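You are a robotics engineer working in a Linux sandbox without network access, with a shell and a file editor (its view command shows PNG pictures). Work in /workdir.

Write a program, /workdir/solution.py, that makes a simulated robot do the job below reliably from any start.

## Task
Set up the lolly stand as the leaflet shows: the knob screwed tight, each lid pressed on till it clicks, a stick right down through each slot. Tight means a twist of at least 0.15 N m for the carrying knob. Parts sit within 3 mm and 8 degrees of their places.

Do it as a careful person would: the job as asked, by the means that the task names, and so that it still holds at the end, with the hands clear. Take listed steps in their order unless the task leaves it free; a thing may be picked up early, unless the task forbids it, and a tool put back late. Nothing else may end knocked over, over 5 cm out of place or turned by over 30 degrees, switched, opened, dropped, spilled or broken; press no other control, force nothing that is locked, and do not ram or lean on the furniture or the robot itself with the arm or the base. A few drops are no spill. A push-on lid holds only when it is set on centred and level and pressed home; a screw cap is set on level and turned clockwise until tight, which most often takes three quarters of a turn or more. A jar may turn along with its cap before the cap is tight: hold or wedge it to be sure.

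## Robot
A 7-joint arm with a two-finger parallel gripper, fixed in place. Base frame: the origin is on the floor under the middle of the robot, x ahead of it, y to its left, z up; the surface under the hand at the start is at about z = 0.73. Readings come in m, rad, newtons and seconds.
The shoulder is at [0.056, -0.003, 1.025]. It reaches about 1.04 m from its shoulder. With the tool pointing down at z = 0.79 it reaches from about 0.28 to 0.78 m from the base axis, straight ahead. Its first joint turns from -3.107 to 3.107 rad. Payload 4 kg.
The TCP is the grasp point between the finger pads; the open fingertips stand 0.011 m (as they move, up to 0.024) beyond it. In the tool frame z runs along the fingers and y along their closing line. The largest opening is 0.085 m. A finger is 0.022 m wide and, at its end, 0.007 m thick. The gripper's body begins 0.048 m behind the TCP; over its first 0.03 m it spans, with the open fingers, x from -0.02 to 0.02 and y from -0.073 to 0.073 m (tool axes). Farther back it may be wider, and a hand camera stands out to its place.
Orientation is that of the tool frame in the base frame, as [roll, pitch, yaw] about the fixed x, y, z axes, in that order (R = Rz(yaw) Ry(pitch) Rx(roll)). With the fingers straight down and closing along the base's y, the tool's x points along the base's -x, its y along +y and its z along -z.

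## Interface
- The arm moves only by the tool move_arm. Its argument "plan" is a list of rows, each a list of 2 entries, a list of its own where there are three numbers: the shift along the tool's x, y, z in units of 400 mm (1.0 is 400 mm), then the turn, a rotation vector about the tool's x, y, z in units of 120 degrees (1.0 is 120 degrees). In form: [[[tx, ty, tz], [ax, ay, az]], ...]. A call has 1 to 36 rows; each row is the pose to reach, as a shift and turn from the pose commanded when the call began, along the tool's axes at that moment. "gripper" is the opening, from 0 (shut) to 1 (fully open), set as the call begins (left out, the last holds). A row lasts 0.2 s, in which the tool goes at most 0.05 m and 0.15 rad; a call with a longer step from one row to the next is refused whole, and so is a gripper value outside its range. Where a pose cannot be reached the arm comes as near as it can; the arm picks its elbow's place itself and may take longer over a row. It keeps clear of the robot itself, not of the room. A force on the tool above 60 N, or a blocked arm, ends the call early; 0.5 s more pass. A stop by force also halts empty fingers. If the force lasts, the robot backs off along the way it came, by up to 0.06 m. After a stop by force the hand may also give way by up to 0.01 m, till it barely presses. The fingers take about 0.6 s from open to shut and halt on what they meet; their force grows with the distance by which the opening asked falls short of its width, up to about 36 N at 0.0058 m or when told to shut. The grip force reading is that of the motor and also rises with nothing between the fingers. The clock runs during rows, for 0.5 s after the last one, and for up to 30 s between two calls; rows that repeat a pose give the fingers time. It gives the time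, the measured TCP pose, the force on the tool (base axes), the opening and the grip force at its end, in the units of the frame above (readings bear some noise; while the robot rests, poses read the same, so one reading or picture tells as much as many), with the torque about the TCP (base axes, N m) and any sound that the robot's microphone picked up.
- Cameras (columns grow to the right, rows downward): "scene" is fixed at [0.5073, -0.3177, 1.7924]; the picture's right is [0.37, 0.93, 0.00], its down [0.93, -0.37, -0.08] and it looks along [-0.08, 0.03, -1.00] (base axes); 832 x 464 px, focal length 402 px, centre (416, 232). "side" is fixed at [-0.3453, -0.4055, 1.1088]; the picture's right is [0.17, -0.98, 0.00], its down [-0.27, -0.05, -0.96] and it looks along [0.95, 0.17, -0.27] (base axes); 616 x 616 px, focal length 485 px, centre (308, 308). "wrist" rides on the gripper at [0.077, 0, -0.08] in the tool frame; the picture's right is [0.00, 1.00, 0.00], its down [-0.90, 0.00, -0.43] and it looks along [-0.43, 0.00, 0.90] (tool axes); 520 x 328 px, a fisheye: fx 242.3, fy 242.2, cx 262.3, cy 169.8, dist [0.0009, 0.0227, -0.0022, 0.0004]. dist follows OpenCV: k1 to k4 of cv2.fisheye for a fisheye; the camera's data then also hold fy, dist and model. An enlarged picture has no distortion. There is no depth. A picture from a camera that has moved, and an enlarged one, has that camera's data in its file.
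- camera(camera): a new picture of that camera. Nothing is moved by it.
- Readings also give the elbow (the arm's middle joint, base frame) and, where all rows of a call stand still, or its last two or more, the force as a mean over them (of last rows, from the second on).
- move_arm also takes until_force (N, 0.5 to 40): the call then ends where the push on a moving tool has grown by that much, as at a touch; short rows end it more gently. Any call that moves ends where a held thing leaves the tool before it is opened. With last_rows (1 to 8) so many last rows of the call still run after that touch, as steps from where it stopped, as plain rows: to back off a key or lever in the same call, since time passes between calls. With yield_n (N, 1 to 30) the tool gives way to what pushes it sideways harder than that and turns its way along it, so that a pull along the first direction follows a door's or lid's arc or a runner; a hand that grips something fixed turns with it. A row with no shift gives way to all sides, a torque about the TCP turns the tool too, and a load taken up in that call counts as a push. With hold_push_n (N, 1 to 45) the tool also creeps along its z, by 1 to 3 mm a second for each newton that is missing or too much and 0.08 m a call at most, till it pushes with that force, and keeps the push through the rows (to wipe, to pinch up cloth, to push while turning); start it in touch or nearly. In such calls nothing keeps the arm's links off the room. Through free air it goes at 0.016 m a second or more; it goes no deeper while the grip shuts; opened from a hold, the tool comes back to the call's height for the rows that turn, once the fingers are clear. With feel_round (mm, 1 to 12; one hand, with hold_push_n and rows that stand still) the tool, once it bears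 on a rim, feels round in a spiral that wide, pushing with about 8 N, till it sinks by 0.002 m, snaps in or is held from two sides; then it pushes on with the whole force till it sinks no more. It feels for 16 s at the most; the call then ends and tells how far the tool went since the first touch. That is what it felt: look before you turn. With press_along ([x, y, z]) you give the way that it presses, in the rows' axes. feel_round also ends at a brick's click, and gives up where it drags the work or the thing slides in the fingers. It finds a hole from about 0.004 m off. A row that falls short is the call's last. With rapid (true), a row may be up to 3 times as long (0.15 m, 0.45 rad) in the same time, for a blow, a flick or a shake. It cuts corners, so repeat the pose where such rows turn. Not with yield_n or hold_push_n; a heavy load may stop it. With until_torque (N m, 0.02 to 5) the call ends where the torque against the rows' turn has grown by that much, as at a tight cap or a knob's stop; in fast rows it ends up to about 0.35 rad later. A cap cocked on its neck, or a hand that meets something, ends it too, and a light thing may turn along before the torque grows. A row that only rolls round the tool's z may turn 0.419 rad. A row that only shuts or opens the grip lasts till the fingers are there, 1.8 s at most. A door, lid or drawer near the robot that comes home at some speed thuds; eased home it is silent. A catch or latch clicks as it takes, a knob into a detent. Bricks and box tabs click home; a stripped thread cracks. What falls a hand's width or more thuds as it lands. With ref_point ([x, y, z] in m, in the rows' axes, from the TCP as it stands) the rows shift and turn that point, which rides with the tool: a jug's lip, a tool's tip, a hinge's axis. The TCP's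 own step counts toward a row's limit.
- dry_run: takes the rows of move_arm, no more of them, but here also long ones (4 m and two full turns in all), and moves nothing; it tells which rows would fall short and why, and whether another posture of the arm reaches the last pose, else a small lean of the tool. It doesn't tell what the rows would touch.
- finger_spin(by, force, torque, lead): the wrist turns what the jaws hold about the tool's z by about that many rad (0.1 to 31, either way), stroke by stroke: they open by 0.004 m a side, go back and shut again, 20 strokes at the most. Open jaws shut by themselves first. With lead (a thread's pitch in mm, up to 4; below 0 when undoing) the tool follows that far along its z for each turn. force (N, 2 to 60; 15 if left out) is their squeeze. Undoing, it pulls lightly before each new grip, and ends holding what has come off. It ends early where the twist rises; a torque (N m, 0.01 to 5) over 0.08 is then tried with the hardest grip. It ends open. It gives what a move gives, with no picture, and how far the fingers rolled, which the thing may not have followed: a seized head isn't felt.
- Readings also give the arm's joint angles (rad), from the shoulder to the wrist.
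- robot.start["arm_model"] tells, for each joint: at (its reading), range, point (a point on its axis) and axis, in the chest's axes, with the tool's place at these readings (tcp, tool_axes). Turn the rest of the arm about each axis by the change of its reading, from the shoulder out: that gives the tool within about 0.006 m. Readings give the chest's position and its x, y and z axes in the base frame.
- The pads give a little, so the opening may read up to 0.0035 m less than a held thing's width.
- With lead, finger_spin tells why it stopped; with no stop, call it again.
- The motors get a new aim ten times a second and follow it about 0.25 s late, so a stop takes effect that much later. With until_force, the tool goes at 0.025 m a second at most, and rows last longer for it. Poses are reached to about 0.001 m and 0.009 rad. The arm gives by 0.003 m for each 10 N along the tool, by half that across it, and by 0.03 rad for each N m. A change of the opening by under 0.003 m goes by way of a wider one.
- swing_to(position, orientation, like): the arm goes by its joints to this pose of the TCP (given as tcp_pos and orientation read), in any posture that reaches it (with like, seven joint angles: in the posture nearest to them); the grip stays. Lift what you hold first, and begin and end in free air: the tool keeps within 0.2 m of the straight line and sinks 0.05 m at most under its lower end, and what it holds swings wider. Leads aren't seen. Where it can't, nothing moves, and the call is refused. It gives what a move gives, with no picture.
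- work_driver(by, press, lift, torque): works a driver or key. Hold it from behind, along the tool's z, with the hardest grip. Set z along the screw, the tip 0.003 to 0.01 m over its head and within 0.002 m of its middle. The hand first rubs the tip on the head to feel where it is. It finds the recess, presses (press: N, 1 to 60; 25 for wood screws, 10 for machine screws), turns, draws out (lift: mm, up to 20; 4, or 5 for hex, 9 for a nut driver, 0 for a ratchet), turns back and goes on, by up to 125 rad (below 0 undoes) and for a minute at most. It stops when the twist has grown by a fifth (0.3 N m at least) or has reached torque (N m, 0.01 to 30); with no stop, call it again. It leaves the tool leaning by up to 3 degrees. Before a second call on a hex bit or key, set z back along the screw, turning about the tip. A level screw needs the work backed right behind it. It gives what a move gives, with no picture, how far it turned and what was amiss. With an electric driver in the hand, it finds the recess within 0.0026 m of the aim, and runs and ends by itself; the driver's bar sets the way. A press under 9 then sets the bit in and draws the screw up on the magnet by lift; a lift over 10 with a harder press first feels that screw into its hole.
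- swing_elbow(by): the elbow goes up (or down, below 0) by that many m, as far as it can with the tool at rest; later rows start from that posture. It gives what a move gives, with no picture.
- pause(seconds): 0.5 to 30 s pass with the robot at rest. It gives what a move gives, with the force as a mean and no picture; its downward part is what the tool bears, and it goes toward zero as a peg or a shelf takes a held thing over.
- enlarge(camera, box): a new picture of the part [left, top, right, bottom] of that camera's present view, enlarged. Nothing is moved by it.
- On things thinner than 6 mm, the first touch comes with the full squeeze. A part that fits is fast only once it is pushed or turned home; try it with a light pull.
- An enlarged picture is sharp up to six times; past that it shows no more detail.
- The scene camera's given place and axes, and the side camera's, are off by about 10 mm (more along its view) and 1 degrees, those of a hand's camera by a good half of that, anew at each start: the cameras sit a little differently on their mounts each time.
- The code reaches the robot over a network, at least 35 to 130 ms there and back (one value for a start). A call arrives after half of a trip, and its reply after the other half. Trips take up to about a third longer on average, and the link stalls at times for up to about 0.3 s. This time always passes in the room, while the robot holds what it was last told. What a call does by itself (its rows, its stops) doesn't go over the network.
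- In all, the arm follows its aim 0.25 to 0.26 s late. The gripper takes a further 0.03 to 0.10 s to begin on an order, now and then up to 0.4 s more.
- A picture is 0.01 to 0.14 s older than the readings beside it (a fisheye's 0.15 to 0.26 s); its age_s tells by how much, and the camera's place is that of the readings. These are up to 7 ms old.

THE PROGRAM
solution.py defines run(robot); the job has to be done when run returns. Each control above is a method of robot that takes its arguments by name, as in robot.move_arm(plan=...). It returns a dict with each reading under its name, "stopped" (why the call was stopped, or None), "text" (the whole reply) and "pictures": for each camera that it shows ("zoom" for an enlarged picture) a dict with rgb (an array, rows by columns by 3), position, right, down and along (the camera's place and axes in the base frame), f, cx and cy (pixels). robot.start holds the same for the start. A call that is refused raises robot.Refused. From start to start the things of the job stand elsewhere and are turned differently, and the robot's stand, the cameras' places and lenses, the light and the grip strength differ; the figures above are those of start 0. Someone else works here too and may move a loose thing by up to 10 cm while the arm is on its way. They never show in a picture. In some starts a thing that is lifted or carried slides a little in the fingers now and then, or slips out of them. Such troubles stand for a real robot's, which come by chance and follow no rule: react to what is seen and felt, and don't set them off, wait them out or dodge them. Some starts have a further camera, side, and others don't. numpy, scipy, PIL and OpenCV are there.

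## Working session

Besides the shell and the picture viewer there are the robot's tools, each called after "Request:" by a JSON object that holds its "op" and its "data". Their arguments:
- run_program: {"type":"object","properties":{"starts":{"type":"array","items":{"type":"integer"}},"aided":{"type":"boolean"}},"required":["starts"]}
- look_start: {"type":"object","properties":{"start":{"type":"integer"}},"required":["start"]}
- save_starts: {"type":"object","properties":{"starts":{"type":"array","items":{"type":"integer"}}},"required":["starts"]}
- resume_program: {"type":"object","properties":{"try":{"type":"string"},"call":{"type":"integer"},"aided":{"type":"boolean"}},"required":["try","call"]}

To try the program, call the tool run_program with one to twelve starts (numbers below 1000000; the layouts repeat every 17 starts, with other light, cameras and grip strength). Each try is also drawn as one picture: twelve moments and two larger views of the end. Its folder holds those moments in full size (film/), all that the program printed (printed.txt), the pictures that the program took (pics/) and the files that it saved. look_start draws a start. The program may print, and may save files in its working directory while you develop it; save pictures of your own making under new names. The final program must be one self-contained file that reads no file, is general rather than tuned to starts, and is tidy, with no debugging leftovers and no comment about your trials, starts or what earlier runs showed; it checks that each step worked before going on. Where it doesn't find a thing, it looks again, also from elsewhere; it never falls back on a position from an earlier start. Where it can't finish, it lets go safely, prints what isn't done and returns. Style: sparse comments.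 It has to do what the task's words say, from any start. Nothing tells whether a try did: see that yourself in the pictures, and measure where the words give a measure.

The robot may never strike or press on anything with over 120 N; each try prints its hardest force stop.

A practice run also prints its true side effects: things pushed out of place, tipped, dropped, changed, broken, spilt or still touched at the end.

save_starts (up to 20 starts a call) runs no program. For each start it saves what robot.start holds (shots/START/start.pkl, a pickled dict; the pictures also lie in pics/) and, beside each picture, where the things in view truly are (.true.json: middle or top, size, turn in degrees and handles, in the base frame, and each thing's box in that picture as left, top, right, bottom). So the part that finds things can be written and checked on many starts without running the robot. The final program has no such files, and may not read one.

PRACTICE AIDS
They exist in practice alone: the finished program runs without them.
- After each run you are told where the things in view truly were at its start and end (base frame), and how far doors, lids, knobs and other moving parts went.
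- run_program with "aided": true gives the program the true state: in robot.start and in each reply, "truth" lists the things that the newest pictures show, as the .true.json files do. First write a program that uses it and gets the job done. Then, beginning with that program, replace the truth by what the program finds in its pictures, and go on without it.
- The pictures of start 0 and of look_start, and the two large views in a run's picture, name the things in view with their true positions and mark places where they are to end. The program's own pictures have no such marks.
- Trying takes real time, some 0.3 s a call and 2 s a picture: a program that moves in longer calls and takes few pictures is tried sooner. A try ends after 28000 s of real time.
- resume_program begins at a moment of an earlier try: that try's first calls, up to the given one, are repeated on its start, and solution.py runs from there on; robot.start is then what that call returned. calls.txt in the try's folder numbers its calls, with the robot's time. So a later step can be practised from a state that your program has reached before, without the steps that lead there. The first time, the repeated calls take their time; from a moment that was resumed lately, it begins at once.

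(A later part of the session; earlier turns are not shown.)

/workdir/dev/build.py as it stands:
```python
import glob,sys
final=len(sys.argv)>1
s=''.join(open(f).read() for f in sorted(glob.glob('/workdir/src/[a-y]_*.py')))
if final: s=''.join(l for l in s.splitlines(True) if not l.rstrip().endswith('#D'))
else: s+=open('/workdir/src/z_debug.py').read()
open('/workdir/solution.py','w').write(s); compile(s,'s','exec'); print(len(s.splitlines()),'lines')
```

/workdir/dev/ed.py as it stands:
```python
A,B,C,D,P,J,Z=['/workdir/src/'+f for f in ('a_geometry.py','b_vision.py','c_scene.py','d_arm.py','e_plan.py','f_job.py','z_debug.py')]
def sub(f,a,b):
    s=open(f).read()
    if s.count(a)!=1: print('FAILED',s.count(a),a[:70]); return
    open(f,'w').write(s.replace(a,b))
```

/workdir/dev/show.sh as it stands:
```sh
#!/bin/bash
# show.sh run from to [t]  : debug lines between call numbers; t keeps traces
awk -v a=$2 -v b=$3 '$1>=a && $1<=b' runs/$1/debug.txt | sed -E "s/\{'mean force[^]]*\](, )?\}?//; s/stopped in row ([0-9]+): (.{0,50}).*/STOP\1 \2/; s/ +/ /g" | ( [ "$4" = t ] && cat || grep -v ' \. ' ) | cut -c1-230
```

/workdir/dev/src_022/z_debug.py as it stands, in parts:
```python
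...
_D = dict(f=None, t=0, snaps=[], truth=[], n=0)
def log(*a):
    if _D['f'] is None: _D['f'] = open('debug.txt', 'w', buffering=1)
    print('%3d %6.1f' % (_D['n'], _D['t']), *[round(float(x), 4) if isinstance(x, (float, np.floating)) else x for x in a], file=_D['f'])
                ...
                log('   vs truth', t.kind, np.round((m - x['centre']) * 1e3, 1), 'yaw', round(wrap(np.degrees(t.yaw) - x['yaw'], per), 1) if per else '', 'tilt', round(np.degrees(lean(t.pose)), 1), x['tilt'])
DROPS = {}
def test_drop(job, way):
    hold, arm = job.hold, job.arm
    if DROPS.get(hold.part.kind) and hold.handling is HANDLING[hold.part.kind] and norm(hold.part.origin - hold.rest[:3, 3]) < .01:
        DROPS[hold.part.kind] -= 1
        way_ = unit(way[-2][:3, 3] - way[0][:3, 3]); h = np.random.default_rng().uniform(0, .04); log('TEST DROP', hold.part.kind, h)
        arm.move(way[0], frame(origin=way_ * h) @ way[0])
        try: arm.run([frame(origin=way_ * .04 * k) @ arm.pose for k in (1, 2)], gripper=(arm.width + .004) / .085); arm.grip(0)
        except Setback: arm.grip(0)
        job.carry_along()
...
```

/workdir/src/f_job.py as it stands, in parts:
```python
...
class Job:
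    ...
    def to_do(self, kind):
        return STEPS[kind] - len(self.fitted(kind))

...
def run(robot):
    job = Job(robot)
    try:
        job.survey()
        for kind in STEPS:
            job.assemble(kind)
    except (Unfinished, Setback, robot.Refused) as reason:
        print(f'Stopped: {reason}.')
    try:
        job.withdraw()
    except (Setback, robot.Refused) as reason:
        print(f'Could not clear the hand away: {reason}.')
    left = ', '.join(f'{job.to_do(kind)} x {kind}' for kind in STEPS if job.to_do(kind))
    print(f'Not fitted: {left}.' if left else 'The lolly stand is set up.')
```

```bash
cd /workdir && python - <<'E'
exec(open('dev/ed.py').read())
sub(Z,"DROPS = {}","DROPS = {'stick': 1}")
sub(Z,"gripper=(arm.width + .004) / .085)","gripper=(arm.width + .012) / .085)")
sub(Z,"h = np.random.default_rng().uniform(0, .04)","h = np.random.default_rng().uniform(0, .03)")
sub(Z,"if DROPS.get(hold.part.kind) and","if DROPS.get(hold.part.kind) and job.to_do(hold.part.kind) in (_D.setdefault('when', np.random.default_rng().integers(1, 7)),) and")
sub(J,'''    except (Unfinished, Setback, robot.Refused) as reason:
        print(f'Stopped: {reason}.')
''','''    except Exception as reason:
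        log(traceback.format_exc())  #D
        print(f'Stopped: {reason}.')
''')
E
python dev/build.py
```

```text
1715 lines
```

Request:
{"op": "run_program", "data": {"starts": [34,36,38,39,41,43,44,45], "aided": true}}

```text
start 34: the program ran to its end; ended at 846 s after 349 calls; force stops 0; side effects: none; picture: runs/024_start34/film.png
truly, at the start (base frame, m): lolly stand base middle [0.598, -0.36, 0.777], turned -137.0 degrees; ring holder middle [0.831, -0.265, 0.741], turned -105.0 degrees; lolly mould middle [0.415, -0.345, 0.767], turned -107.0 degrees; lolly stick middle [0.521, -0.53, 0.795], turned -35.0 degrees; lolly mould middle [0.223, -0.395, 0.767], turned 147.0 degrees; lolly stick middle [0.502, -0.557, 0.795], turned -35.0 degrees; lolly mould middle [0.273, -0.314, 0.767], turned -64.0 degrees; lolly stick middle [0.483, -0.585, 0.795], turned -35.0 degrees; lolly mould middle [0.459, -0.445, 0.767], turned 38.0 degrees; lolly stick middle [0.466, -0.609, 0.795], turned -35.0 degrees; lolly mould middle [0.307, -0.416, 0.767], turned 17.0 degrees; lolly stick middle [0.446, -0.637, 0.795], turned -35.0 degrees; lolly mould middle [0.339, -0.562, 0.767], turned -49.0 degrees; lolly stick middle [0.429, -0.662, 0.795], turned -35.0 degrees; carrying knob middle [0.524, -0.162, 0.759], turned -2.0 degrees; mould lid middle [0.655, -0.131, 0.741], turned 100.0 degrees
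truly, at the end (base frame, m): lolly stand base middle [0.503, -0.164, 0.777], turned -134.0 degrees; ring holder middle [0.503, -0.164, 0.798], turned -134.0 degrees; lolly mould middle [0.562, -0.18, 0.776], turned -75.0 degrees; lolly stick middle [0.521, -0.53, 0.795], turned -35.0 degrees; lolly mould middle [0.546, -0.12, 0.776], turned -142.0 degrees; lolly stick middle [0.502, -0.557, 0.795], turned -35.0 degrees; lolly mould middle [0.486, -0.104, 0.776], turned -87.0 degrees; lolly stick middle [0.483, -0.585, 0.795], turned -35.0 degrees; lolly mould middle [0.459, -0.208, 0.776], turned -7.0 degrees; lolly stick middle [0.466, -0.609, 0.795], turned -35.0 degrees; lolly mould middle [0.51, -0.061, 0.767], turned -166.0 degrees; lolly stick middle [0.446, -0.637, 0.795], turned -35.0 degrees; lolly mould middle [0.442, -0.148, 0.776], turned -13.0 degrees; lolly stick middle [0.429, -0.662, 0.795], turned -35.0 degrees; carrying knob middle [0.503, -0.164, 0.838], turned -22.0 degrees; mould lid middle [0.486, -0.104, 0.814], turned -14.0 degrees
Stopped: a lid is nowhere to be seen.
Not fitted: 1 x lid, 6 x stick.

start 36: the program ran to its end; ended at 1195 s after 632 calls; force stops 0; side effects: none; picture: runs/024_start36/film.png
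truly, at the start (base frame, m): lolly stand base middle [0.637, -0.01, 0.777], turned 176.0 degrees; ring holder middle [0.732, 0.24, 0.741], turned -54.0 degrees; lolly mould middle [0.548, -0.149, 0.767], turned 12.0 degrees; lolly stick middle [0.742, -0.148, 0.795], turned -5.0 degrees; lolly mould middle [0.422, -0.09, 0.767], turned 128.0 degrees; lolly stick middle [0.739, -0.18, 0.795], turned -5.0 degrees; lolly mould middle [0.643, -0.171, 0.767], turned -29.0 degrees; lolly stick middle [0.735, -0.214, 0.795], turned -5.0 degrees; lolly mould middle [0.429, -0.349, 0.767], turned -96.0 degrees; lolly stick middle [0.733, -0.243, 0.795], turned -5.0 degrees; lolly mould middle [0.54, -0.215, 0.767], turned -94.0 degrees; lolly stick middle [0.729, -0.278, 0.795], turned -5.0 degrees; lolly mould middle [0.441, -0.274, 0.767], turned 169.0 degrees; lolly stick middle [0.727, -0.307, 0.795], turned -5.0 degrees; carrying knob middle [0.441, 0.054, 0.759], turned -140.0 degrees; mould lid middle [0.498, 0.294, 0.741], turned 3.0 degrees
truly, at the end (base frame, m): lolly stand base middle [0.634, -0.009, 0.777], turned 175.0 degrees; ring holder middle [0.634, -0.009, 0.798], turned -65.0 degrees; lolly mould middle [0.669, 0.041, 0.776], turned 134.0 degrees; lolly stick middle [0.741, -0.149, 0.795], turned -6.0 degrees; lolly mould middle [0.572, -0.005, 0.776], turned 145.0 degrees; lolly stick middle [0.737, -0.179, 0.795], turned -6.0 degrees; lolly mould middle [0.696, -0.015, 0.776], turned -21.0 degrees; lolly stick middle [0.676, -0.198, 0.751], turned 77.0 degrees; lolly mould middle [0.608, 0.046, 0.776], turned 64.0 degrees; lolly stick middle [0.571, -0.005, 0.799], turned -7.0 degrees; lolly mould middle [0.598, -0.06, 0.776], turned -19.0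 degrees; lolly stick middle [0.696, -0.015, 0.799], turned -5.0 degrees; lolly mould middle [0.66, -0.066, 0.776], turned 150.0 degrees; lolly stick middle [0.597, -0.06, 0.799], turned -8.0 degrees; carrying knob middle [0.634, -0.009, 0.838], turned -167.0 degrees; mould lid middle [0.66, -0.066, 0.814], turned -5.0 degrees
Stopped: the stick is not where it was.
Not fitted: 3 x stick.

start 38: the program ran to its end; ended at 1025 s after 475 calls; force stops 0; side effects: none; picture: runs/024_start38/film.png
truly, at the start (base frame, m): lolly stand base middle [0.639, 0.005, 0.777], turned -109.0 degrees; ring holder middle [0.725, 0.258, 0.741], turned -60.0 degrees; lolly mould middle [0.587, -0.176, 0.767], turned 35.0 degrees; lolly stick middle [0.725, -0.139, 0.795], turned 0.0 degrees; lolly mould middle [0.422, -0.062, 0.767], turned -58.0 degrees; lolly stick middle [0.725, -0.171, 0.795], turned 0.0 degrees; lolly mould middle [0.451, -0.198, 0.767], turned 101.0 degrees; lolly stick middle [0.725, -0.205, 0.795], turned 0.0 degrees; lolly mould middle [0.525, -0.286, 0.767], turned -149.0 degrees; lolly stick middle [0.725, -0.235, 0.795], turned 0.0 degrees; lolly mould middle [0.875, -0.272, 0.767], turned 43.0 degrees; lolly stick middle [0.725, -0.269, 0.795], turned 0.0 degrees; lolly mould middle [0.608, -0.313, 0.767], turned 14.0 degrees; lolly stick middle [0.725, -0.299, 0.795], turned 0.0 degrees; carrying knob middle [0.472, 0.073, 0.759], turned -114.0 degrees; mould lid middle [0.443, 0.314, 0.741], turned 113.0 degrees
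truly, at the end (base frame, m): lolly stand base middle [0.639, 0.005, 0.777], turned -109.0 degrees; ring holder middle [0.638, 0.005, 0.798], turned -109.0 degrees; lolly mould middle [0.659, 0.063, 0.776], turned 120.0 degrees; lolly stick middle [0.679, -0.043, 0.799], turned 11.0 degrees; lolly mould middle [0.7, 0.017, 0.776], turned -39.0 degrees; lolly stick middle [0.658, 0.062, 0.799], turned 11.0 degrees; lolly mould middle [0.598, 0.051, 0.776], turned 83.0 degrees; lolly stick middle [0.617, -0.055, 0.799], turned 10.0 degrees; lolly mould middle [0.617, -0.054, 0.776], turned 131.0 degrees; lolly stick middle [0.577, -0.006, 0.799], turned 11.0 degrees; lolly mould middle [0.578, -0.006, 0.776], turned 53.0 degrees; lolly stick middle [0.7, 0.017, 0.799], turned 11.0 degrees; lolly mould middle [0.679, -0.043, 0.776], turned 40.0 degrees; lolly stick middle [0.599, 0.051, 0.799], turned 10.0 degrees; carrying knob middle [0.639, 0.005, 0.838], turned -132.0 degrees; mould lid middle [0.7, 0.017, 0.814], turned -169.0 degrees
The lolly stand is set up.

start 39: the program ran to its end; ended at 932 s after 420 calls; force stops 0; side effects: none; picture: runs/024_start39/film.png
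truly, at the start (base frame, m): lolly stand base middle [0.635, 0.009, 0.777], turned -9.0 degrees; ring holder middle [0.727, 0.246, 0.741], turned -57.0 degrees; lolly mould middle [0.582, -0.136, 0.767], turned -55.0 degrees; lolly stick middle [0.713, -0.169, 0.795], turned 1.0 degrees; lolly mould middle [0.407, -0.216, 0.767], turned 11.0 degrees; lolly stick middle [0.713, -0.201, 0.795], turned 1.0 degrees; lolly mould middle [0.521, -0.226, 0.767], turned -104.0 degrees; lolly stick middle [0.714, -0.235, 0.795], turned 1.0 degrees; lolly mould middle [0.469, 0.026, 0.767], turned 171.0 degrees; lolly stick middle [0.715, -0.265, 0.795], turned 1.0 degrees; lolly mould middle [0.844, -0.305, 0.767], turned 105.0 degrees; lolly stick middle [0.715, -0.299, 0.795], turned 1.0 degrees; lolly mould middle [0.388, -0.075, 0.767], turned -165.0 degrees; lolly stick middle [0.716, -0.329, 0.795], turned 1.0 degrees; carrying knob middle [0.401, 0.033, 0.759], turned -171.0 degrees; mould lid middle [0.321, 0.234, 0.741], turned -159.0 degrees
truly, at the end (base frame, m): lolly stand base middle [0.636, 0.01, 0.777], turned -11.0 degrees; ring holder middle [0.636, 0.01, 0.798], turned -72.0 degrees; lolly mould middle [0.655, -0.048, 0.776], turned -112.0 degrees; lolly stick middle [0.676, 0.057, 0.799], turned -11.0 degrees; lolly mould middle [0.594, -0.036, 0.776], turned 90.0 degrees; lolly stick middle [0.615, 0.069, 0.799], turned -11.0 degrees; lolly mould middle [0.677, 0.057, 0.776], turned -32.0 degrees; lolly stick middle [0.574, 0.022, 0.799], turned 168.0 degrees; lolly mould middle [0.696, -0.001, 0.776], turned 171.0 degrees; lolly stick middle [0.595, -0.036, 0.799], turned -11.0 degrees; lolly mould middle [0.616, 0.069, 0.776], turned 107.0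 degrees; lolly stick middle [0.655, -0.048, 0.799], turned -11.0 degrees; lolly mould middle [0.575, 0.022, 0.776], turned -148.0 degrees; lolly stick middle [0.695, -0.002, 0.799], turned -13.0 degrees; carrying knob middle [0.636, 0.01, 0.838], turned 164.0 degrees; mould lid middle [0.594, -0.036, 0.814], turned 169.0 degrees
The lolly stand is set up.

start 41: the program ran to its end; ended at 911 s after 401 calls; force stops 0; side effects: none; picture: runs/024_start41/film.png
truly, at the start (base frame, m): lolly stand base middle [0.682, 0.216, 0.777], turned -96.0 degrees; ring holder middle [0.73, 0.448, 0.741], turned -59.0 degrees; lolly mould middle [0.556, 0.093, 0.767], turned 172.0 degrees; lolly stick middle [0.725, 0.061, 0.795], turned 0.0 degrees; lolly mould middle [0.651, 0.03, 0.767], turned 115.0 degrees; lolly stick middle [0.725, 0.029, 0.795], turned 0.0 degrees; lolly mould middle [0.453, 0.129, 0.767], turned 177.0 degrees; lolly stick middle [0.725, -0.005, 0.795], turned 0.0 degrees; lolly mould middle [0.421, 0.259, 0.767], turned 118.0 degrees; lolly stick middle [0.725, -0.035, 0.795], turned 0.0 degrees; lolly mould middle [0.548, -0.09, 0.767], turned -75.0 degrees; lolly stick middle [0.725, -0.069, 0.795], turned 0.0 degrees; lolly mould middle [0.632, -0.081, 0.767], turned -119.0 degrees; lolly stick middle [0.725, -0.099, 0.795], turned 0.0 degrees; carrying knob middle [0.497, 0.25, 0.759], turned -175.0 degrees; mould lid middle [0.378, 0.509, 0.741], turned -31.0 degrees
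truly, at the end (base frame, m): lolly stand base middle [0.681, 0.216, 0.777], turned -97.0 degrees; ring holder middle [0.681, 0.216, 0.798], turned -97.0 degrees; lolly mould middle [0.739, 0.239, 0.776], turned -174.0 degrees; lolly stick middle [0.689, 0.276, 0.799], turned 24.0 degrees; lolly mould middle [0.625, 0.191, 0.776], turned 136.0 degrees; lolly stick middle [0.631, 0.252, 0.799], turned 23.0 degrees; lolly mould middle [0.673, 0.153, 0.776], turned 113.0 degrees; lolly stick middle [0.714, 0.095, 0.756], turned -3.0 degrees; lolly mould middle [0.689, 0.276, 0.776], turned 134.0 degrees; lolly stick middle [0.624, 0.19, 0.799], turned 22.0 degrees; lolly mould middle [0.732, 0.178, 0.776], turned -75.0 degrees; lolly stick middle [0.739, 0.239, 0.799], turned 22.0 degrees; lolly mould middle [0.632, 0.253, 0.776], turned -141.0 degrees; lolly stick middle [0.673, 0.152, 0.799], turned 23.0 degrees; carrying knob middle [0.681, 0.216, 0.838], turned 156.0 degrees; mould lid middle [0.689, 0.276, 0.814], turned 24.0 degrees
Stopped: there is no room to take a stick to its place.
Not fitted: 1 x stick.

start 43: the program ran to its end; ended at 970 s after 453 calls; force stops 0; side effects: none; picture: runs/024_start43/film.png
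truly, at the start (base frame, m): lolly stand base middle [0.613, 0.173, 0.777], turned -85.0 degrees; ring holder middle [0.729, 0.394, 0.741], turned -59.0 degrees; lolly mould middle [0.569, 0.012, 0.767], turned 44.0 degrees; lolly stick middle [0.661, 0.054, 0.795], turned 3.0 degrees; lolly mould middle [0.419, -0.066, 0.767], turned -133.0 degrees; lolly stick middle [0.663, 0.022, 0.795], turned 3.0 degrees; lolly mould middle [0.821, -0.168, 0.767], turned -59.0 degrees; lolly stick middle [0.665, -0.012, 0.795], turned 3.0 degrees; lolly mould middle [0.741, 0.154, 0.767], turned -78.0 degrees; lolly stick middle [0.666, -0.041, 0.795], turned 3.0 degrees; lolly mould middle [0.436, 0.097, 0.767], turned 115.0 degrees; lolly stick middle [0.668, -0.076, 0.795], turned 3.0 degrees; lolly mould middle [0.611, -0.18, 0.767], turned 12.0 degrees; lolly stick middle [0.67, -0.105, 0.795], turned 3.0 degrees; carrying knob middle [0.512, 0.326, 0.759], turned -93.0 degrees; mould lid middle [0.279, 0.409, 0.741], turned 83.0 degrees
truly, at the end (base frame, m): lolly stand base middle [0.613, 0.172, 0.777], turned -85.0 degrees; ring holder middle [0.612, 0.172, 0.798], turned -85.0 degrees; lolly mould middle [0.557, 0.198, 0.776], turned 11.0 degrees; lolly stick middle [0.607, 0.232, 0.799], turned 35.0 degrees; lolly mould middle [0.664, 0.207, 0.776], turned -90.0 degrees; lolly stick middle [0.561, 0.135, 0.799], turned 34.0 degrees; lolly mould middle [0.617, 0.109, 0.776], turned -9.0 degrees; lolly stick middle [0.557, 0.197, 0.799], turned 35.0 degrees; lolly mould middle [0.667, 0.145, 0.776], turned -82.0 degrees; lolly stick middle [0.618, 0.109, 0.799], turned 35.0 degrees; lolly mould middle [0.607, 0.233, 0.776], turned -165.0 degrees; lolly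 stick middle [0.664, 0.206, 0.799], turned 35.0 degrees; lolly mould middle [0.561, 0.136, 0.776], turned 39.0 degrees; lolly stick middle [0.667, 0.144, 0.799], turned 36.0 degrees; carrying knob middle [0.613, 0.172, 0.838], turned -128.0 degrees; mould lid middle [0.617, 0.109, 0.814], turned -145.0 degrees
The lolly stand is set up.

start 44: the program ran to its end; ended at 1060 s after 531 calls; force stops 0; side effects: none; picture: runs/024_start44/film.png
truly, at the start (base frame, m): lolly stand base middle [0.667, 0.025, 0.777], turned -164.0 degrees; ring holder middle [0.725, 0.25, 0.741], turned -60.0 degrees; lolly mould middle [0.594, -0.204, 0.767], turned 119.0 degrees; lolly stick middle [0.717, -0.191, 0.795], turned -6.0 degrees; lolly mould middle [0.397, -0.265, 0.767], turned -4.0 degrees; lolly stick middle [0.713, -0.222, 0.795], turned -6.0 degrees; lolly mould middle [0.576, -0.286, 0.767], turned 49.0 degrees; lolly stick middle [0.71, -0.256, 0.795], turned -6.0 degrees; lolly mould middle [0.413, 0.01, 0.767], turned 48.0 degrees; lolly stick middle [0.706, -0.286, 0.795], turned -6.0 degrees; lolly mould middle [0.424, -0.132, 0.767], turned 66.0 degrees; lolly stick middle [0.703, -0.32, 0.795], turned -6.0 degrees; lolly mould middle [0.501, -0.123, 0.767], turned -101.0 degrees; lolly stick middle [0.699, -0.35, 0.795], turned -6.0 degrees; carrying knob middle [0.503, 0.102, 0.759], turned 111.0 degrees; mould lid middle [0.372, 0.236, 0.741], turned 109.0 degrees
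truly, at the end (base frame, m): lolly stand base middle [0.666, 0.027, 0.777], turned -164.0 degrees; ring holder middle [0.667, 0.027, 0.798], turned -104.0 degrees; lolly mould middle [0.623, 0.071, 0.776], turned 99.0 degrees; lolly stick middle [0.717, -0.192, 0.795], turned -7.0 degrees; lolly mould middle [0.65, -0.032, 0.776], turned -71.0 degrees; lolly stick middle [0.726, 0.044, 0.799], turned 12.0 degrees; lolly mould middle [0.607, 0.012, 0.776], turned 86.0 degrees; lolly stick middle [0.804, -0.261, 0.735], turned -6.0 degrees; lolly mould middle [0.712, -0.015, 0.776], turned 48.0 degrees; lolly stick middle [0.651, -0.033, 0.799], turned 16.0 degrees; lolly mould middle [0.682, 0.088, 0.776], turned 120.0 degrees; lolly stick middle [0.608, 0.011, 0.799], turned 16.0 degrees; lolly mould middle [0.726, 0.045, 0.776], turned -71.0 degrees; lolly stick middle [0.623, 0.072, 0.799], turned 17.0 degrees; carrying knob middle [0.666, 0.027, 0.838], turned 84.0 degrees; mould lid middle [0.607, 0.012, 0.814], turned 16.0 degrees
Stopped: the fingers have not closed well on the stick.
Not fitted: 2 x stick.

start 45: the program ran to its end; ended at 1110 s after 562 calls; force stops 0; side effects: none; picture: runs/024_start45/film.png
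truly, at the start (base frame, m): lolly stand base middle [0.607, 0.034, 0.777], turned 0.0 degrees; ring holder middle [0.741, 0.303, 0.741], turned -62.0 degrees; lolly mould middle [0.736, 0.113, 0.767], turned 96.0 degrees; lolly stick middle [0.736, -0.023, 0.795], turned -1.0 degrees; lolly mould middle [0.609, -0.265, 0.767], turned 136.0 degrees; lolly stick middle [0.736, -0.055, 0.795], turned -1.0 degrees; lolly mould middle [0.468, 0.035, 0.767], turned -68.0 degrees; lolly stick middle [0.735, -0.089, 0.795], turned -1.0 degrees; lolly mould middle [0.425, 0.152, 0.767], turned -127.0 degrees; lolly stick middle [0.734, -0.119, 0.795], turned -1.0 degrees; lolly mould middle [0.612, -0.104, 0.767], turned 170.0 degrees; lolly stick middle [0.733, -0.153, 0.795], turned -1.0 degrees; lolly mould middle [0.478, -0.052, 0.767], turned -69.0 degrees; lolly stick middle [0.732, -0.183, 0.795], turned -1.0 degrees; carrying knob middle [0.402, 0.067, 0.759], turned 149.0 degrees; mould lid middle [0.5, 0.375, 0.741], turned -90.0 degrees
truly, at the end (base frame, m): lolly stand base middle [0.607, 0.035, 0.777], turned 0.0 degrees; ring holder middle [0.607, 0.035, 0.798], turned -60.0 degrees; lolly mould middle [0.545, 0.036, 0.776], turned 95.0 degrees; lolly stick middle [0.668, 0.034, 0.799], turned 1.0 degrees; lolly mould middle [0.575, -0.018, 0.776], turned -142.0 degrees; lolly stick middle [0.545, 0.036, 0.799], turned 0.0 degrees; lolly mould middle [0.668, 0.035, 0.776], turned -75.0 degrees; lolly stick middle [0.748, -0.086, 0.795], turned 5.0 degrees; lolly mould middle [0.638, -0.017, 0.776], turned 151.0 degrees; lolly stick middle [0.575, 0.09, 0.799], turned 1.0 degrees; lolly mould middle [0.638, 0.089, 0.776], turned -107.0 degrees;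 lolly stick middle [0.575, -0.018, 0.799], turned 1.0 degrees; lolly mould middle [0.575, 0.089, 0.776], turned -120.0 degrees; lolly stick middle [0.685, -0.088, 0.735], turned -64.0 degrees; carrying knob middle [0.607, 0.035, 0.838], turned 120.0 degrees; mould lid middle [0.668, 0.035, 0.814], turned 1.0 degrees
Stopped: the fingers have not closed well on the stick.
Not fitted: 2 x stick.
```

```bash
cd /workdir; grep -E 'SETBACK|SLID|DROPPED|followed|borne|TEST|touch|seated|stand shares' runs/024_start34/debug.txt | cut -c1-140 | head -50
```

```text
 22   54.5 stand shares [0.35 0.93]
 37   78.1 touch True [-0.0032 -0.0335  3.98  ]
 40   80.9 stand shares [0.35 0.91]
 40   80.9 seated holder share 0.91 shift [-0.1 -0.2  0.1] turn [ 0.   0.  -0.3]
 42   83.3 stand shares [0.35 0.88]
 56  102.8 touch True [ 0.4352 -0.8017  2.861 ]
 74  321.5 borne 0.24
 77  324.3 seated knob share 0.88 shift [-0.7 -0.8  0.8] turn [ 0.  0. -0.]
 79  327.0 stand shares [0.35 0.87]
 92  353.2 touch True [ 0.4827 -0.3476  3.5168]
 95  356.0 seated mould share 0.74 shift [-1.2  0.4 -0.7] turn [ 0. -0. -0.]
109  380.4 touch True [ 0.0775 -0.4328  3.7275]
112  383.2 seated mould share 0.88 shift [-0.1  1.2 -0.8] turn [ 0. -0. -0.]
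125  408.1 touch True [0.7183 0.0435 3.8757]
128  410.9 seated mould share 0.86 shift [-0.2  1.5 -0.8] turn [ 0. -0.  0.]
142  437.6 touch True [1.6983 0.551  3.9511]
145  440.3 seated mould share 0.87 shift [-0.6  0.5 -0.6] turn [ 0.  0. -0.]
159  465.8 touch True [-0.2462  0.3473  3.971 ]
162  468.6 seated mould share 0.79 shift [-1.5  0.5 -0.4] turn [ 0. -0. -0.]
176  493.2 touch True [ 0.4151 -0.9496  3.8744]
179  496.0 seated mould share 0.86 shift [-0.6 -0.9 -0.5] turn [ 0. -0. -0.]
194  522.9 touch True [0.8996 0.3183 3.4146]
197  525.7 seated lid share 0.95 shift [-0.   0.4 -0. ] turn [ 0. -0. -0.]
213  554.8 touch True [1.3482 0.2661 3.9472]
216  557.5 seated lid share 0.93 shift [ 0.2  0.4 -0.5] turn [ 0.  0. -0.]
232  590.4 SETBACK the lid cannot be set in as it is held
247  616.9 touch True [-0.0447 -0.5616  3.0726]
250  619.7 seated lid share 0.93 shift [ 1.4  0.3 -0.1] turn [ 0. -0. -0.]
266  652.0 touch True [ 0.1106 -1.6961  3.268 ]
269  654.8 seated lid share 0.94 shift [-0.4 -0.2 -0.2] turn [ 0.  0. -0.]
285  685.9 touch True [ 0.1358 -0.3972  3.6398]
288  688.7 seated lid share 0.94 shift [-0.2 -0.9  0.1] turn [ 0.  0. -0.]
303  718.0 touch True [-0.2778 -0.2587 12.8452]
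306  726.9 SETBACK the arm fell short
316  745.1 SETBACK the lid cannot be set in as it is held
320  752.4 SETBACK the lid is not where it was
```

View /workdir/runs/024_start34/film.png

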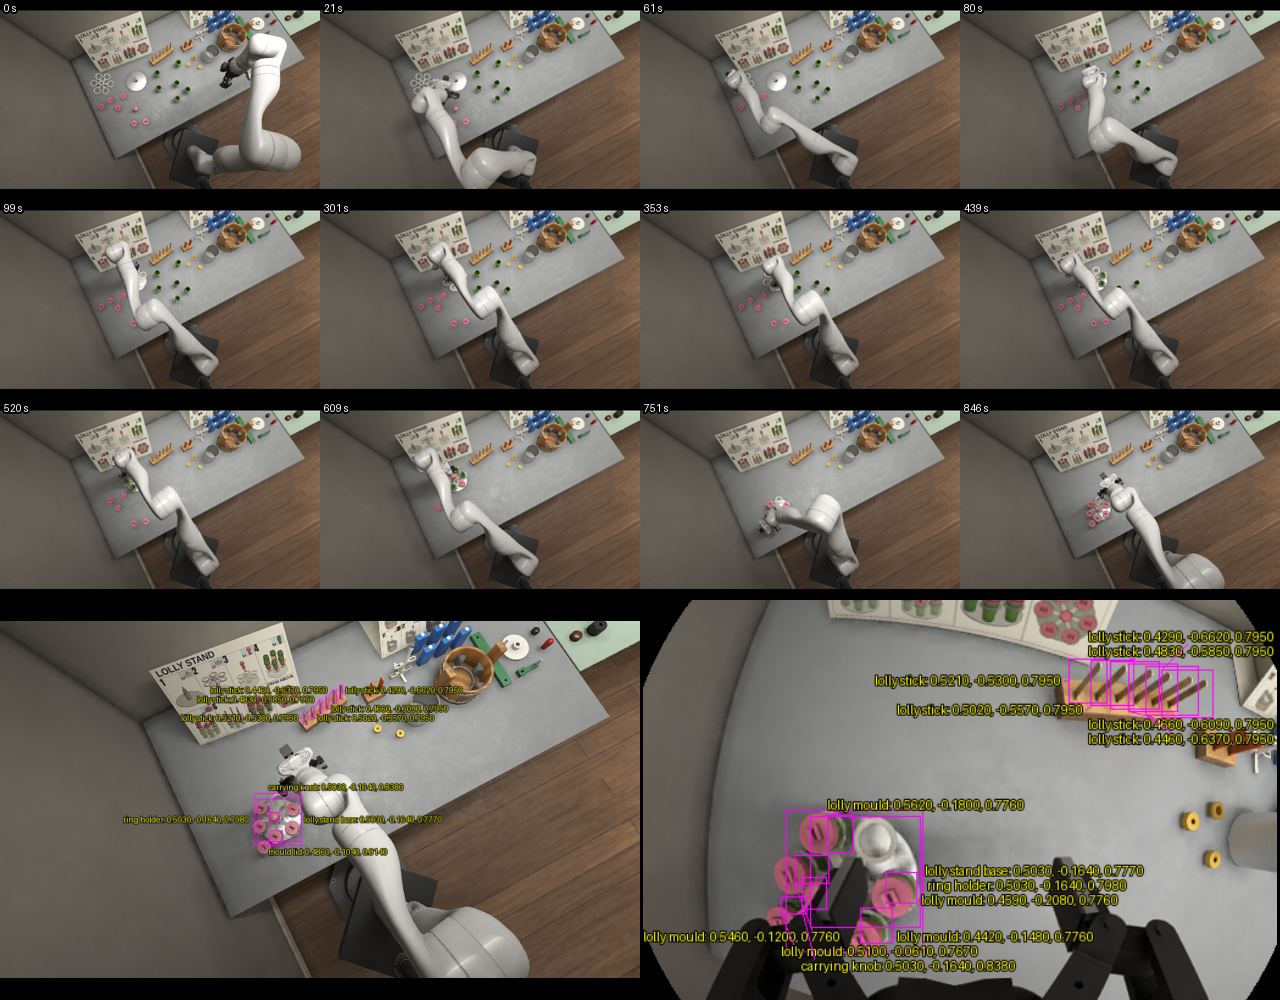

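```bash
cd /workdir && dev/show.sh 024_start34 290 318 t | grep -v 'vs truth mould' | sed -E 's/ j \[[^]]*\]//' | cut -c1-210; echo; dev/show.sh 024_start34 284 287 t | sed -E 's/ j \[[^]]*\]//' | cut -c1-210
```

```text
290 694.5 located lid share 0.96 shift [ 0.5 1. -0. ] turn [ 0. -0. -3.9]
291 696.0 . 3 {} [ 0.5152 -0.0543 0.79 ] d [1.7 2.4 2.6] F [0.2, -0.9, 0.0] M -0.01 w 0.0544 
292 698.0 . 5 {'until_force': 5} [ 0.515 -0.0536 0.7574] d [1.5 3.1 0. ] F [0.5, 0.6, 0.1] M 0.02 w 0.0544 
293 698.8 . 1 {} [ 0.515 -0.0537 0.7576] d [1.5 3. 0.2] F [-0.6, 0.7, -0.4] M 0.01 w 0.0542 
294 698.8 located lid share 0.89 shift [ 0.7 0.2 -0. ] turn [ 0. -0. 0.9]
295 700.6 . 4 {'gripper': 0.0} [ 0.515 -0.0537 0.7578] d [2.2 2.9 2.3] F [0.6, 0.3, 0.1] M -0.01 w 0.0437 
295 700.6 gripped 0.0437
295 700.6 seat costs [1.2837]
296 702.7 . 6 {} [ 0.5148 -0.0537 0.9115] d [2. 2.9 1.5] F [0.0, -0.2, 0.4] M 0.0 w 0.0437 
297 709.5 . 31 {} [ 0.6016 -0.4198 0.871 ] d [-0.5 2.6 -1. ] F [0.5, 0.5, 0.1] M 0.01 w 0.0437 
298 709.5 in hand lid [0.91 0.88 0.19 0.13] shift [ 1.4 0.6 -1.1] turn [ 0.4 -0.6 -0. ]
298 709.5 stand share 0.58 shift [-1. -0.9 -0. ] turn [-0. -0. 0.1]
298 709.5 host mould share 0.74 shift [ 1.3 0.3 -0. ] turn [ 0. 0. -0.]
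299 713.1 . 8 {'until_force': 4} [ 0.5983 -0.4238 0.8504] d [-4.1 -0.9 5.4] F [0.4, 0.9, 0.1] M -0.03 w 0.0437 
300 714.3 . 3 {} [ 0.6032 -0.4219 0.8443] d [ 0.8 1. -0.7] F [0.2, 1.2, -0.6] M 0.02 w 0.0437 
301 715.5 . 3 {} [ 0.6027 -0.4243 0.846 ] d [ 0.3 -1.4 1. ] F [-0.6, 0.2, -0.2] M 0.01 w 0.0437 
302 716.7 . 3 {} [ 0.6032 -0.4228 0.8441] d [ 0.8 0.1 -0.9] F [-0.3, -0.6, 0.3] M -0.01 w 0.0437 
303 718.0 . 8 {'until_force': 4} [ 0.6021 -0.4232 0.8413] d [-0.3 -0.3 20.8] F [-0.2, -0.9, -0.4] M 0.01 w 0.0432 STOP4 the force on the tool changed by as much as was as
303 718.0 touch True [-0.2778 -0.2587 12.8452]
304 720.1 . 13 {'until_force': 8} [ 0.602 -0.4229 0.8351] d [-0.1 0.3 17.6] F [-1.2, -0.5, 0.7] M 0.01 w 0.0432 STOP8 the force on the tool changed by as much as was as
304 720.1 press 8 [-0.3778 0.0413 6.6452]
305 722.3 . 14 {'until_force': 16} [ 0.6031 -0.4229 0.8346] d [ 1.1 0. 25.1] F [-1.0, 0.4, 2.4] M 0.02 w 0.0432 STOP8 the force on the tool changed by as much as was as
305 722.3 press 16 [0.7222 0.0413 6.1452]
306 726.9 . 20 {'until_force': 28} [ 0.6043 -0.424 0.8158] d [ 1.2 -1.1 18.3] F [-6.1, 6.2, 23.4] M 0.03 w 0.0425 {'heard': 'snap'}
306 726.9 SETBACK the arm fell short
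307 728.3 . 4 {} [ 0.6033 -0.4234 0.8473] d [ -1. 0.6 -19. ] F [0.0, 1.2, -0.3] M -0.02 w 0.0425 
307 728.3 seat costs [5.7392]
308 729.7 . 4 {} [ 0.6047 -0.4245 0.8904] d [ 1.4 -1.1 -1.5] F [-0.1, 0.1, -0.8] M 0.02 w 0.0425 
309 731.3 . 5 {} [ 0.6045 -0.4234 0.8713] d [ 2.1 -0.5 -0.7] F [0.2, -0.2, 0.1] M -0.01 w 0.0425 
310 731.3 in hand lid [0.62 0.26 0.26 0.18] shift [ 0.3 -0.5 2. ] turn [ 0.2 -0.2 -0. ]
310 731.3 stand share 0.36 shift [-1.2 -1.5 -0. ] turn [-0. -0. -0.3]
310 731.3 host mould share 0.13 shift [1.8 1. 0. ] turn [ 0. 0. -0.]
310 731.3 seat costs [inf]
311 734.4 . 4 {} [ 0.6023 -0.4246 0.9115] d [-4.5 -2.5 1.3] F [-1.3, -0.5, -0.1] M -0.02 w 0.0425 
312 740.6 . 28 {} [ 0.5135 -0.0598 0.8101] d [-1.5 -0.4 4.6] F [-0.3, -0.2, -0.3] M 0.0 w 0.0425 
313 740.6 in hand lid [0.61 0.19 0.05 0.1 ] shift [0.9 0.4 1.9] turn [ 0.2 -0.6 -0. ]
314 742.1 . 17 {'until_force': 3} [ 0.5135 -0.0598 0.8083] d [-1.2 -1.1 60.8] F [-0.6, -0.4, 0.9] M -0.01 w 0.0425 STOP2 the force on the tool changed by as much as was as
315 743.7 . 4 {'gripper': 0.6352941176470588} [ 0.5135 -0.0598 0.8083] d [0. 0. 0.] F [0.0, -0.3, 0.2] M 0.02 w 0.0533 
316 745.1 . 4 {} [ 0.5139 -0.0604 0.8474] d [ 0.4 -0.6 -0.9] F [0.6, -0.3, 0.7] M 0.01 w 0.0533 
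316 745.1 SETBACK the lid cannot be set in as it is held
317 746.4 . 4 {} [ 0.511 -0.0596 0.8883] d [-2.5 0.2 0. ] F [-0.9, 0.5, -0.1] M -0.01 w 0.0533 
317 746.4 grip lid [ 0.5104 -0.0608 0.7315] tilt 0.25 heading 0.9934 cost 1.6284
318 750.7 . 14 {'gripper': 0.6352941176470588} [ 0.5111 -0.0618 0.7945] d [2.4 1.7 7.7] F [-3.0, 3.1, 19.5] M 0.0 w 0.0548 

284 684.1 . 3 {} [ 0.5463 -0.3984 0.847 ] d [-0.8 0.3 -0.2] F [-0.3, 0.0, -0.2] M 0.01 w 0.0437 
285 685.9 . 8 {'until_force': 4} [ 0.5472 -0.3991 0.8343] d [ 0.1 -0.4 11.6] F [0.3, -0.9, 0.2] M 0.0 w 0.0437 STOP6 the force on the tool changed by as much as was as
285 685.9 touch True [ 0.1358 -0.3972 3.6398]
286 687.5 . 4 {'gripper': 0.6352941176470588} [ 0.5471 -0.3982 0.8345] d [-0.1 0.9 0.2] F [-0.2, 1.2, 0.7] M -0.03 w 0.0542 
287 688.7 . 3 {} [ 0.5467 -0.3988 0.8669] d [-0.5 0.3 -2.4] F [0.0, 0.0, -0.2] M -0.01 w 0.0542 
```

```bash
cd /workdir && python - <<'E'
import glob,re,numpy as np
H=[]
for d in sorted(glob.glob('runs/015*')+glob.glob('runs/016*')+glob.glob('runs/02[0-4]*')):
    L=open(d+'/debug.txt').read().splitlines(); kind=None
    for k,l in enumerate(L):
        if ' located ' in l: kind=l.split()[3]
        if ' in hand lid' in l: ih=l
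        if ' touch ' in l and kind=='lid':
            z=float(re.findall(r'-?[\d.]+',l.split('[')[1])[2]); H.append(z)
            seq=[]
            for x in L[k+1:k+14]:
                if ' press ' in x: seq.append(x.split()[3]+':'+re.findall(r'-?[\d.]+',x.split('[')[1])[2][:4])
                if 'SETBACK' in x: seq.append(x.split('SETBACK')[1][:26])
                if ' seated ' in x or 'SETBACK' in x: break
            if seq: print(d[5:],l.split()[0],round(z,1),seq,re.sub(' +',' ',ih.split('shift')[1]))
print(len(H),np.histogram(H,[-9,-2,0,2,4,6,8,10,12,14,30])[0])
E
```

```text
015_start48 267 10.1 ['8:2.30', '16:-0.4']  [ 1.1 0.7 -0.4] turn [ 0.5 -0.7 0. ]
015_start50 250 7.3 ['8:0.09']  [ 0.1 -0.4 -0.1] turn [-0.6 -0.4 -0. ]
015_start56 202 18.1 ['8:17.3', '16:16.8', '28:15.1', ' the lid has not clicked']  [ 0.1 -0.5 0.8] turn [ 0.3 -0.1 -0. ]
015_start56 240 8.2 ['8:-0.4']  [0. 0.3 0. ] turn [ 0.1 1.1 -0. ]
015_start56 262 6.8 ['8:-1.4']  [0.3 0. 1.3] turn [0.6 0.1 0. ]
015_start56 301 1.4 ['8:-0.4']  [ 0.1 -0.7 -0. ] turn [-0.6 -0.3 0. ]
021_start48 301 9.9 ['8:9.46', '16:-0.2']  [ 0.2 0.4 -0.4] turn [0.4 0.1 0. ]
022_start54 323 7.2 ['8:0.07']  [-0.1 0.3 -0.1] turn [0.3 0.6 0. ]
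023_start63 250 8.2 ['8:-0.0']  [-0.3 0.4 0.8] turn [-0.3 -0.1 0. ]
024_start34 303 12.8 ['8:6.64', '16:6.14', ' the arm fell short']  [ 1.4 0.6 -1.1] turn [ 0.4 -0.6 -0. ]
227 [  0 130  83   5   0   3   3   1   1   1]
```

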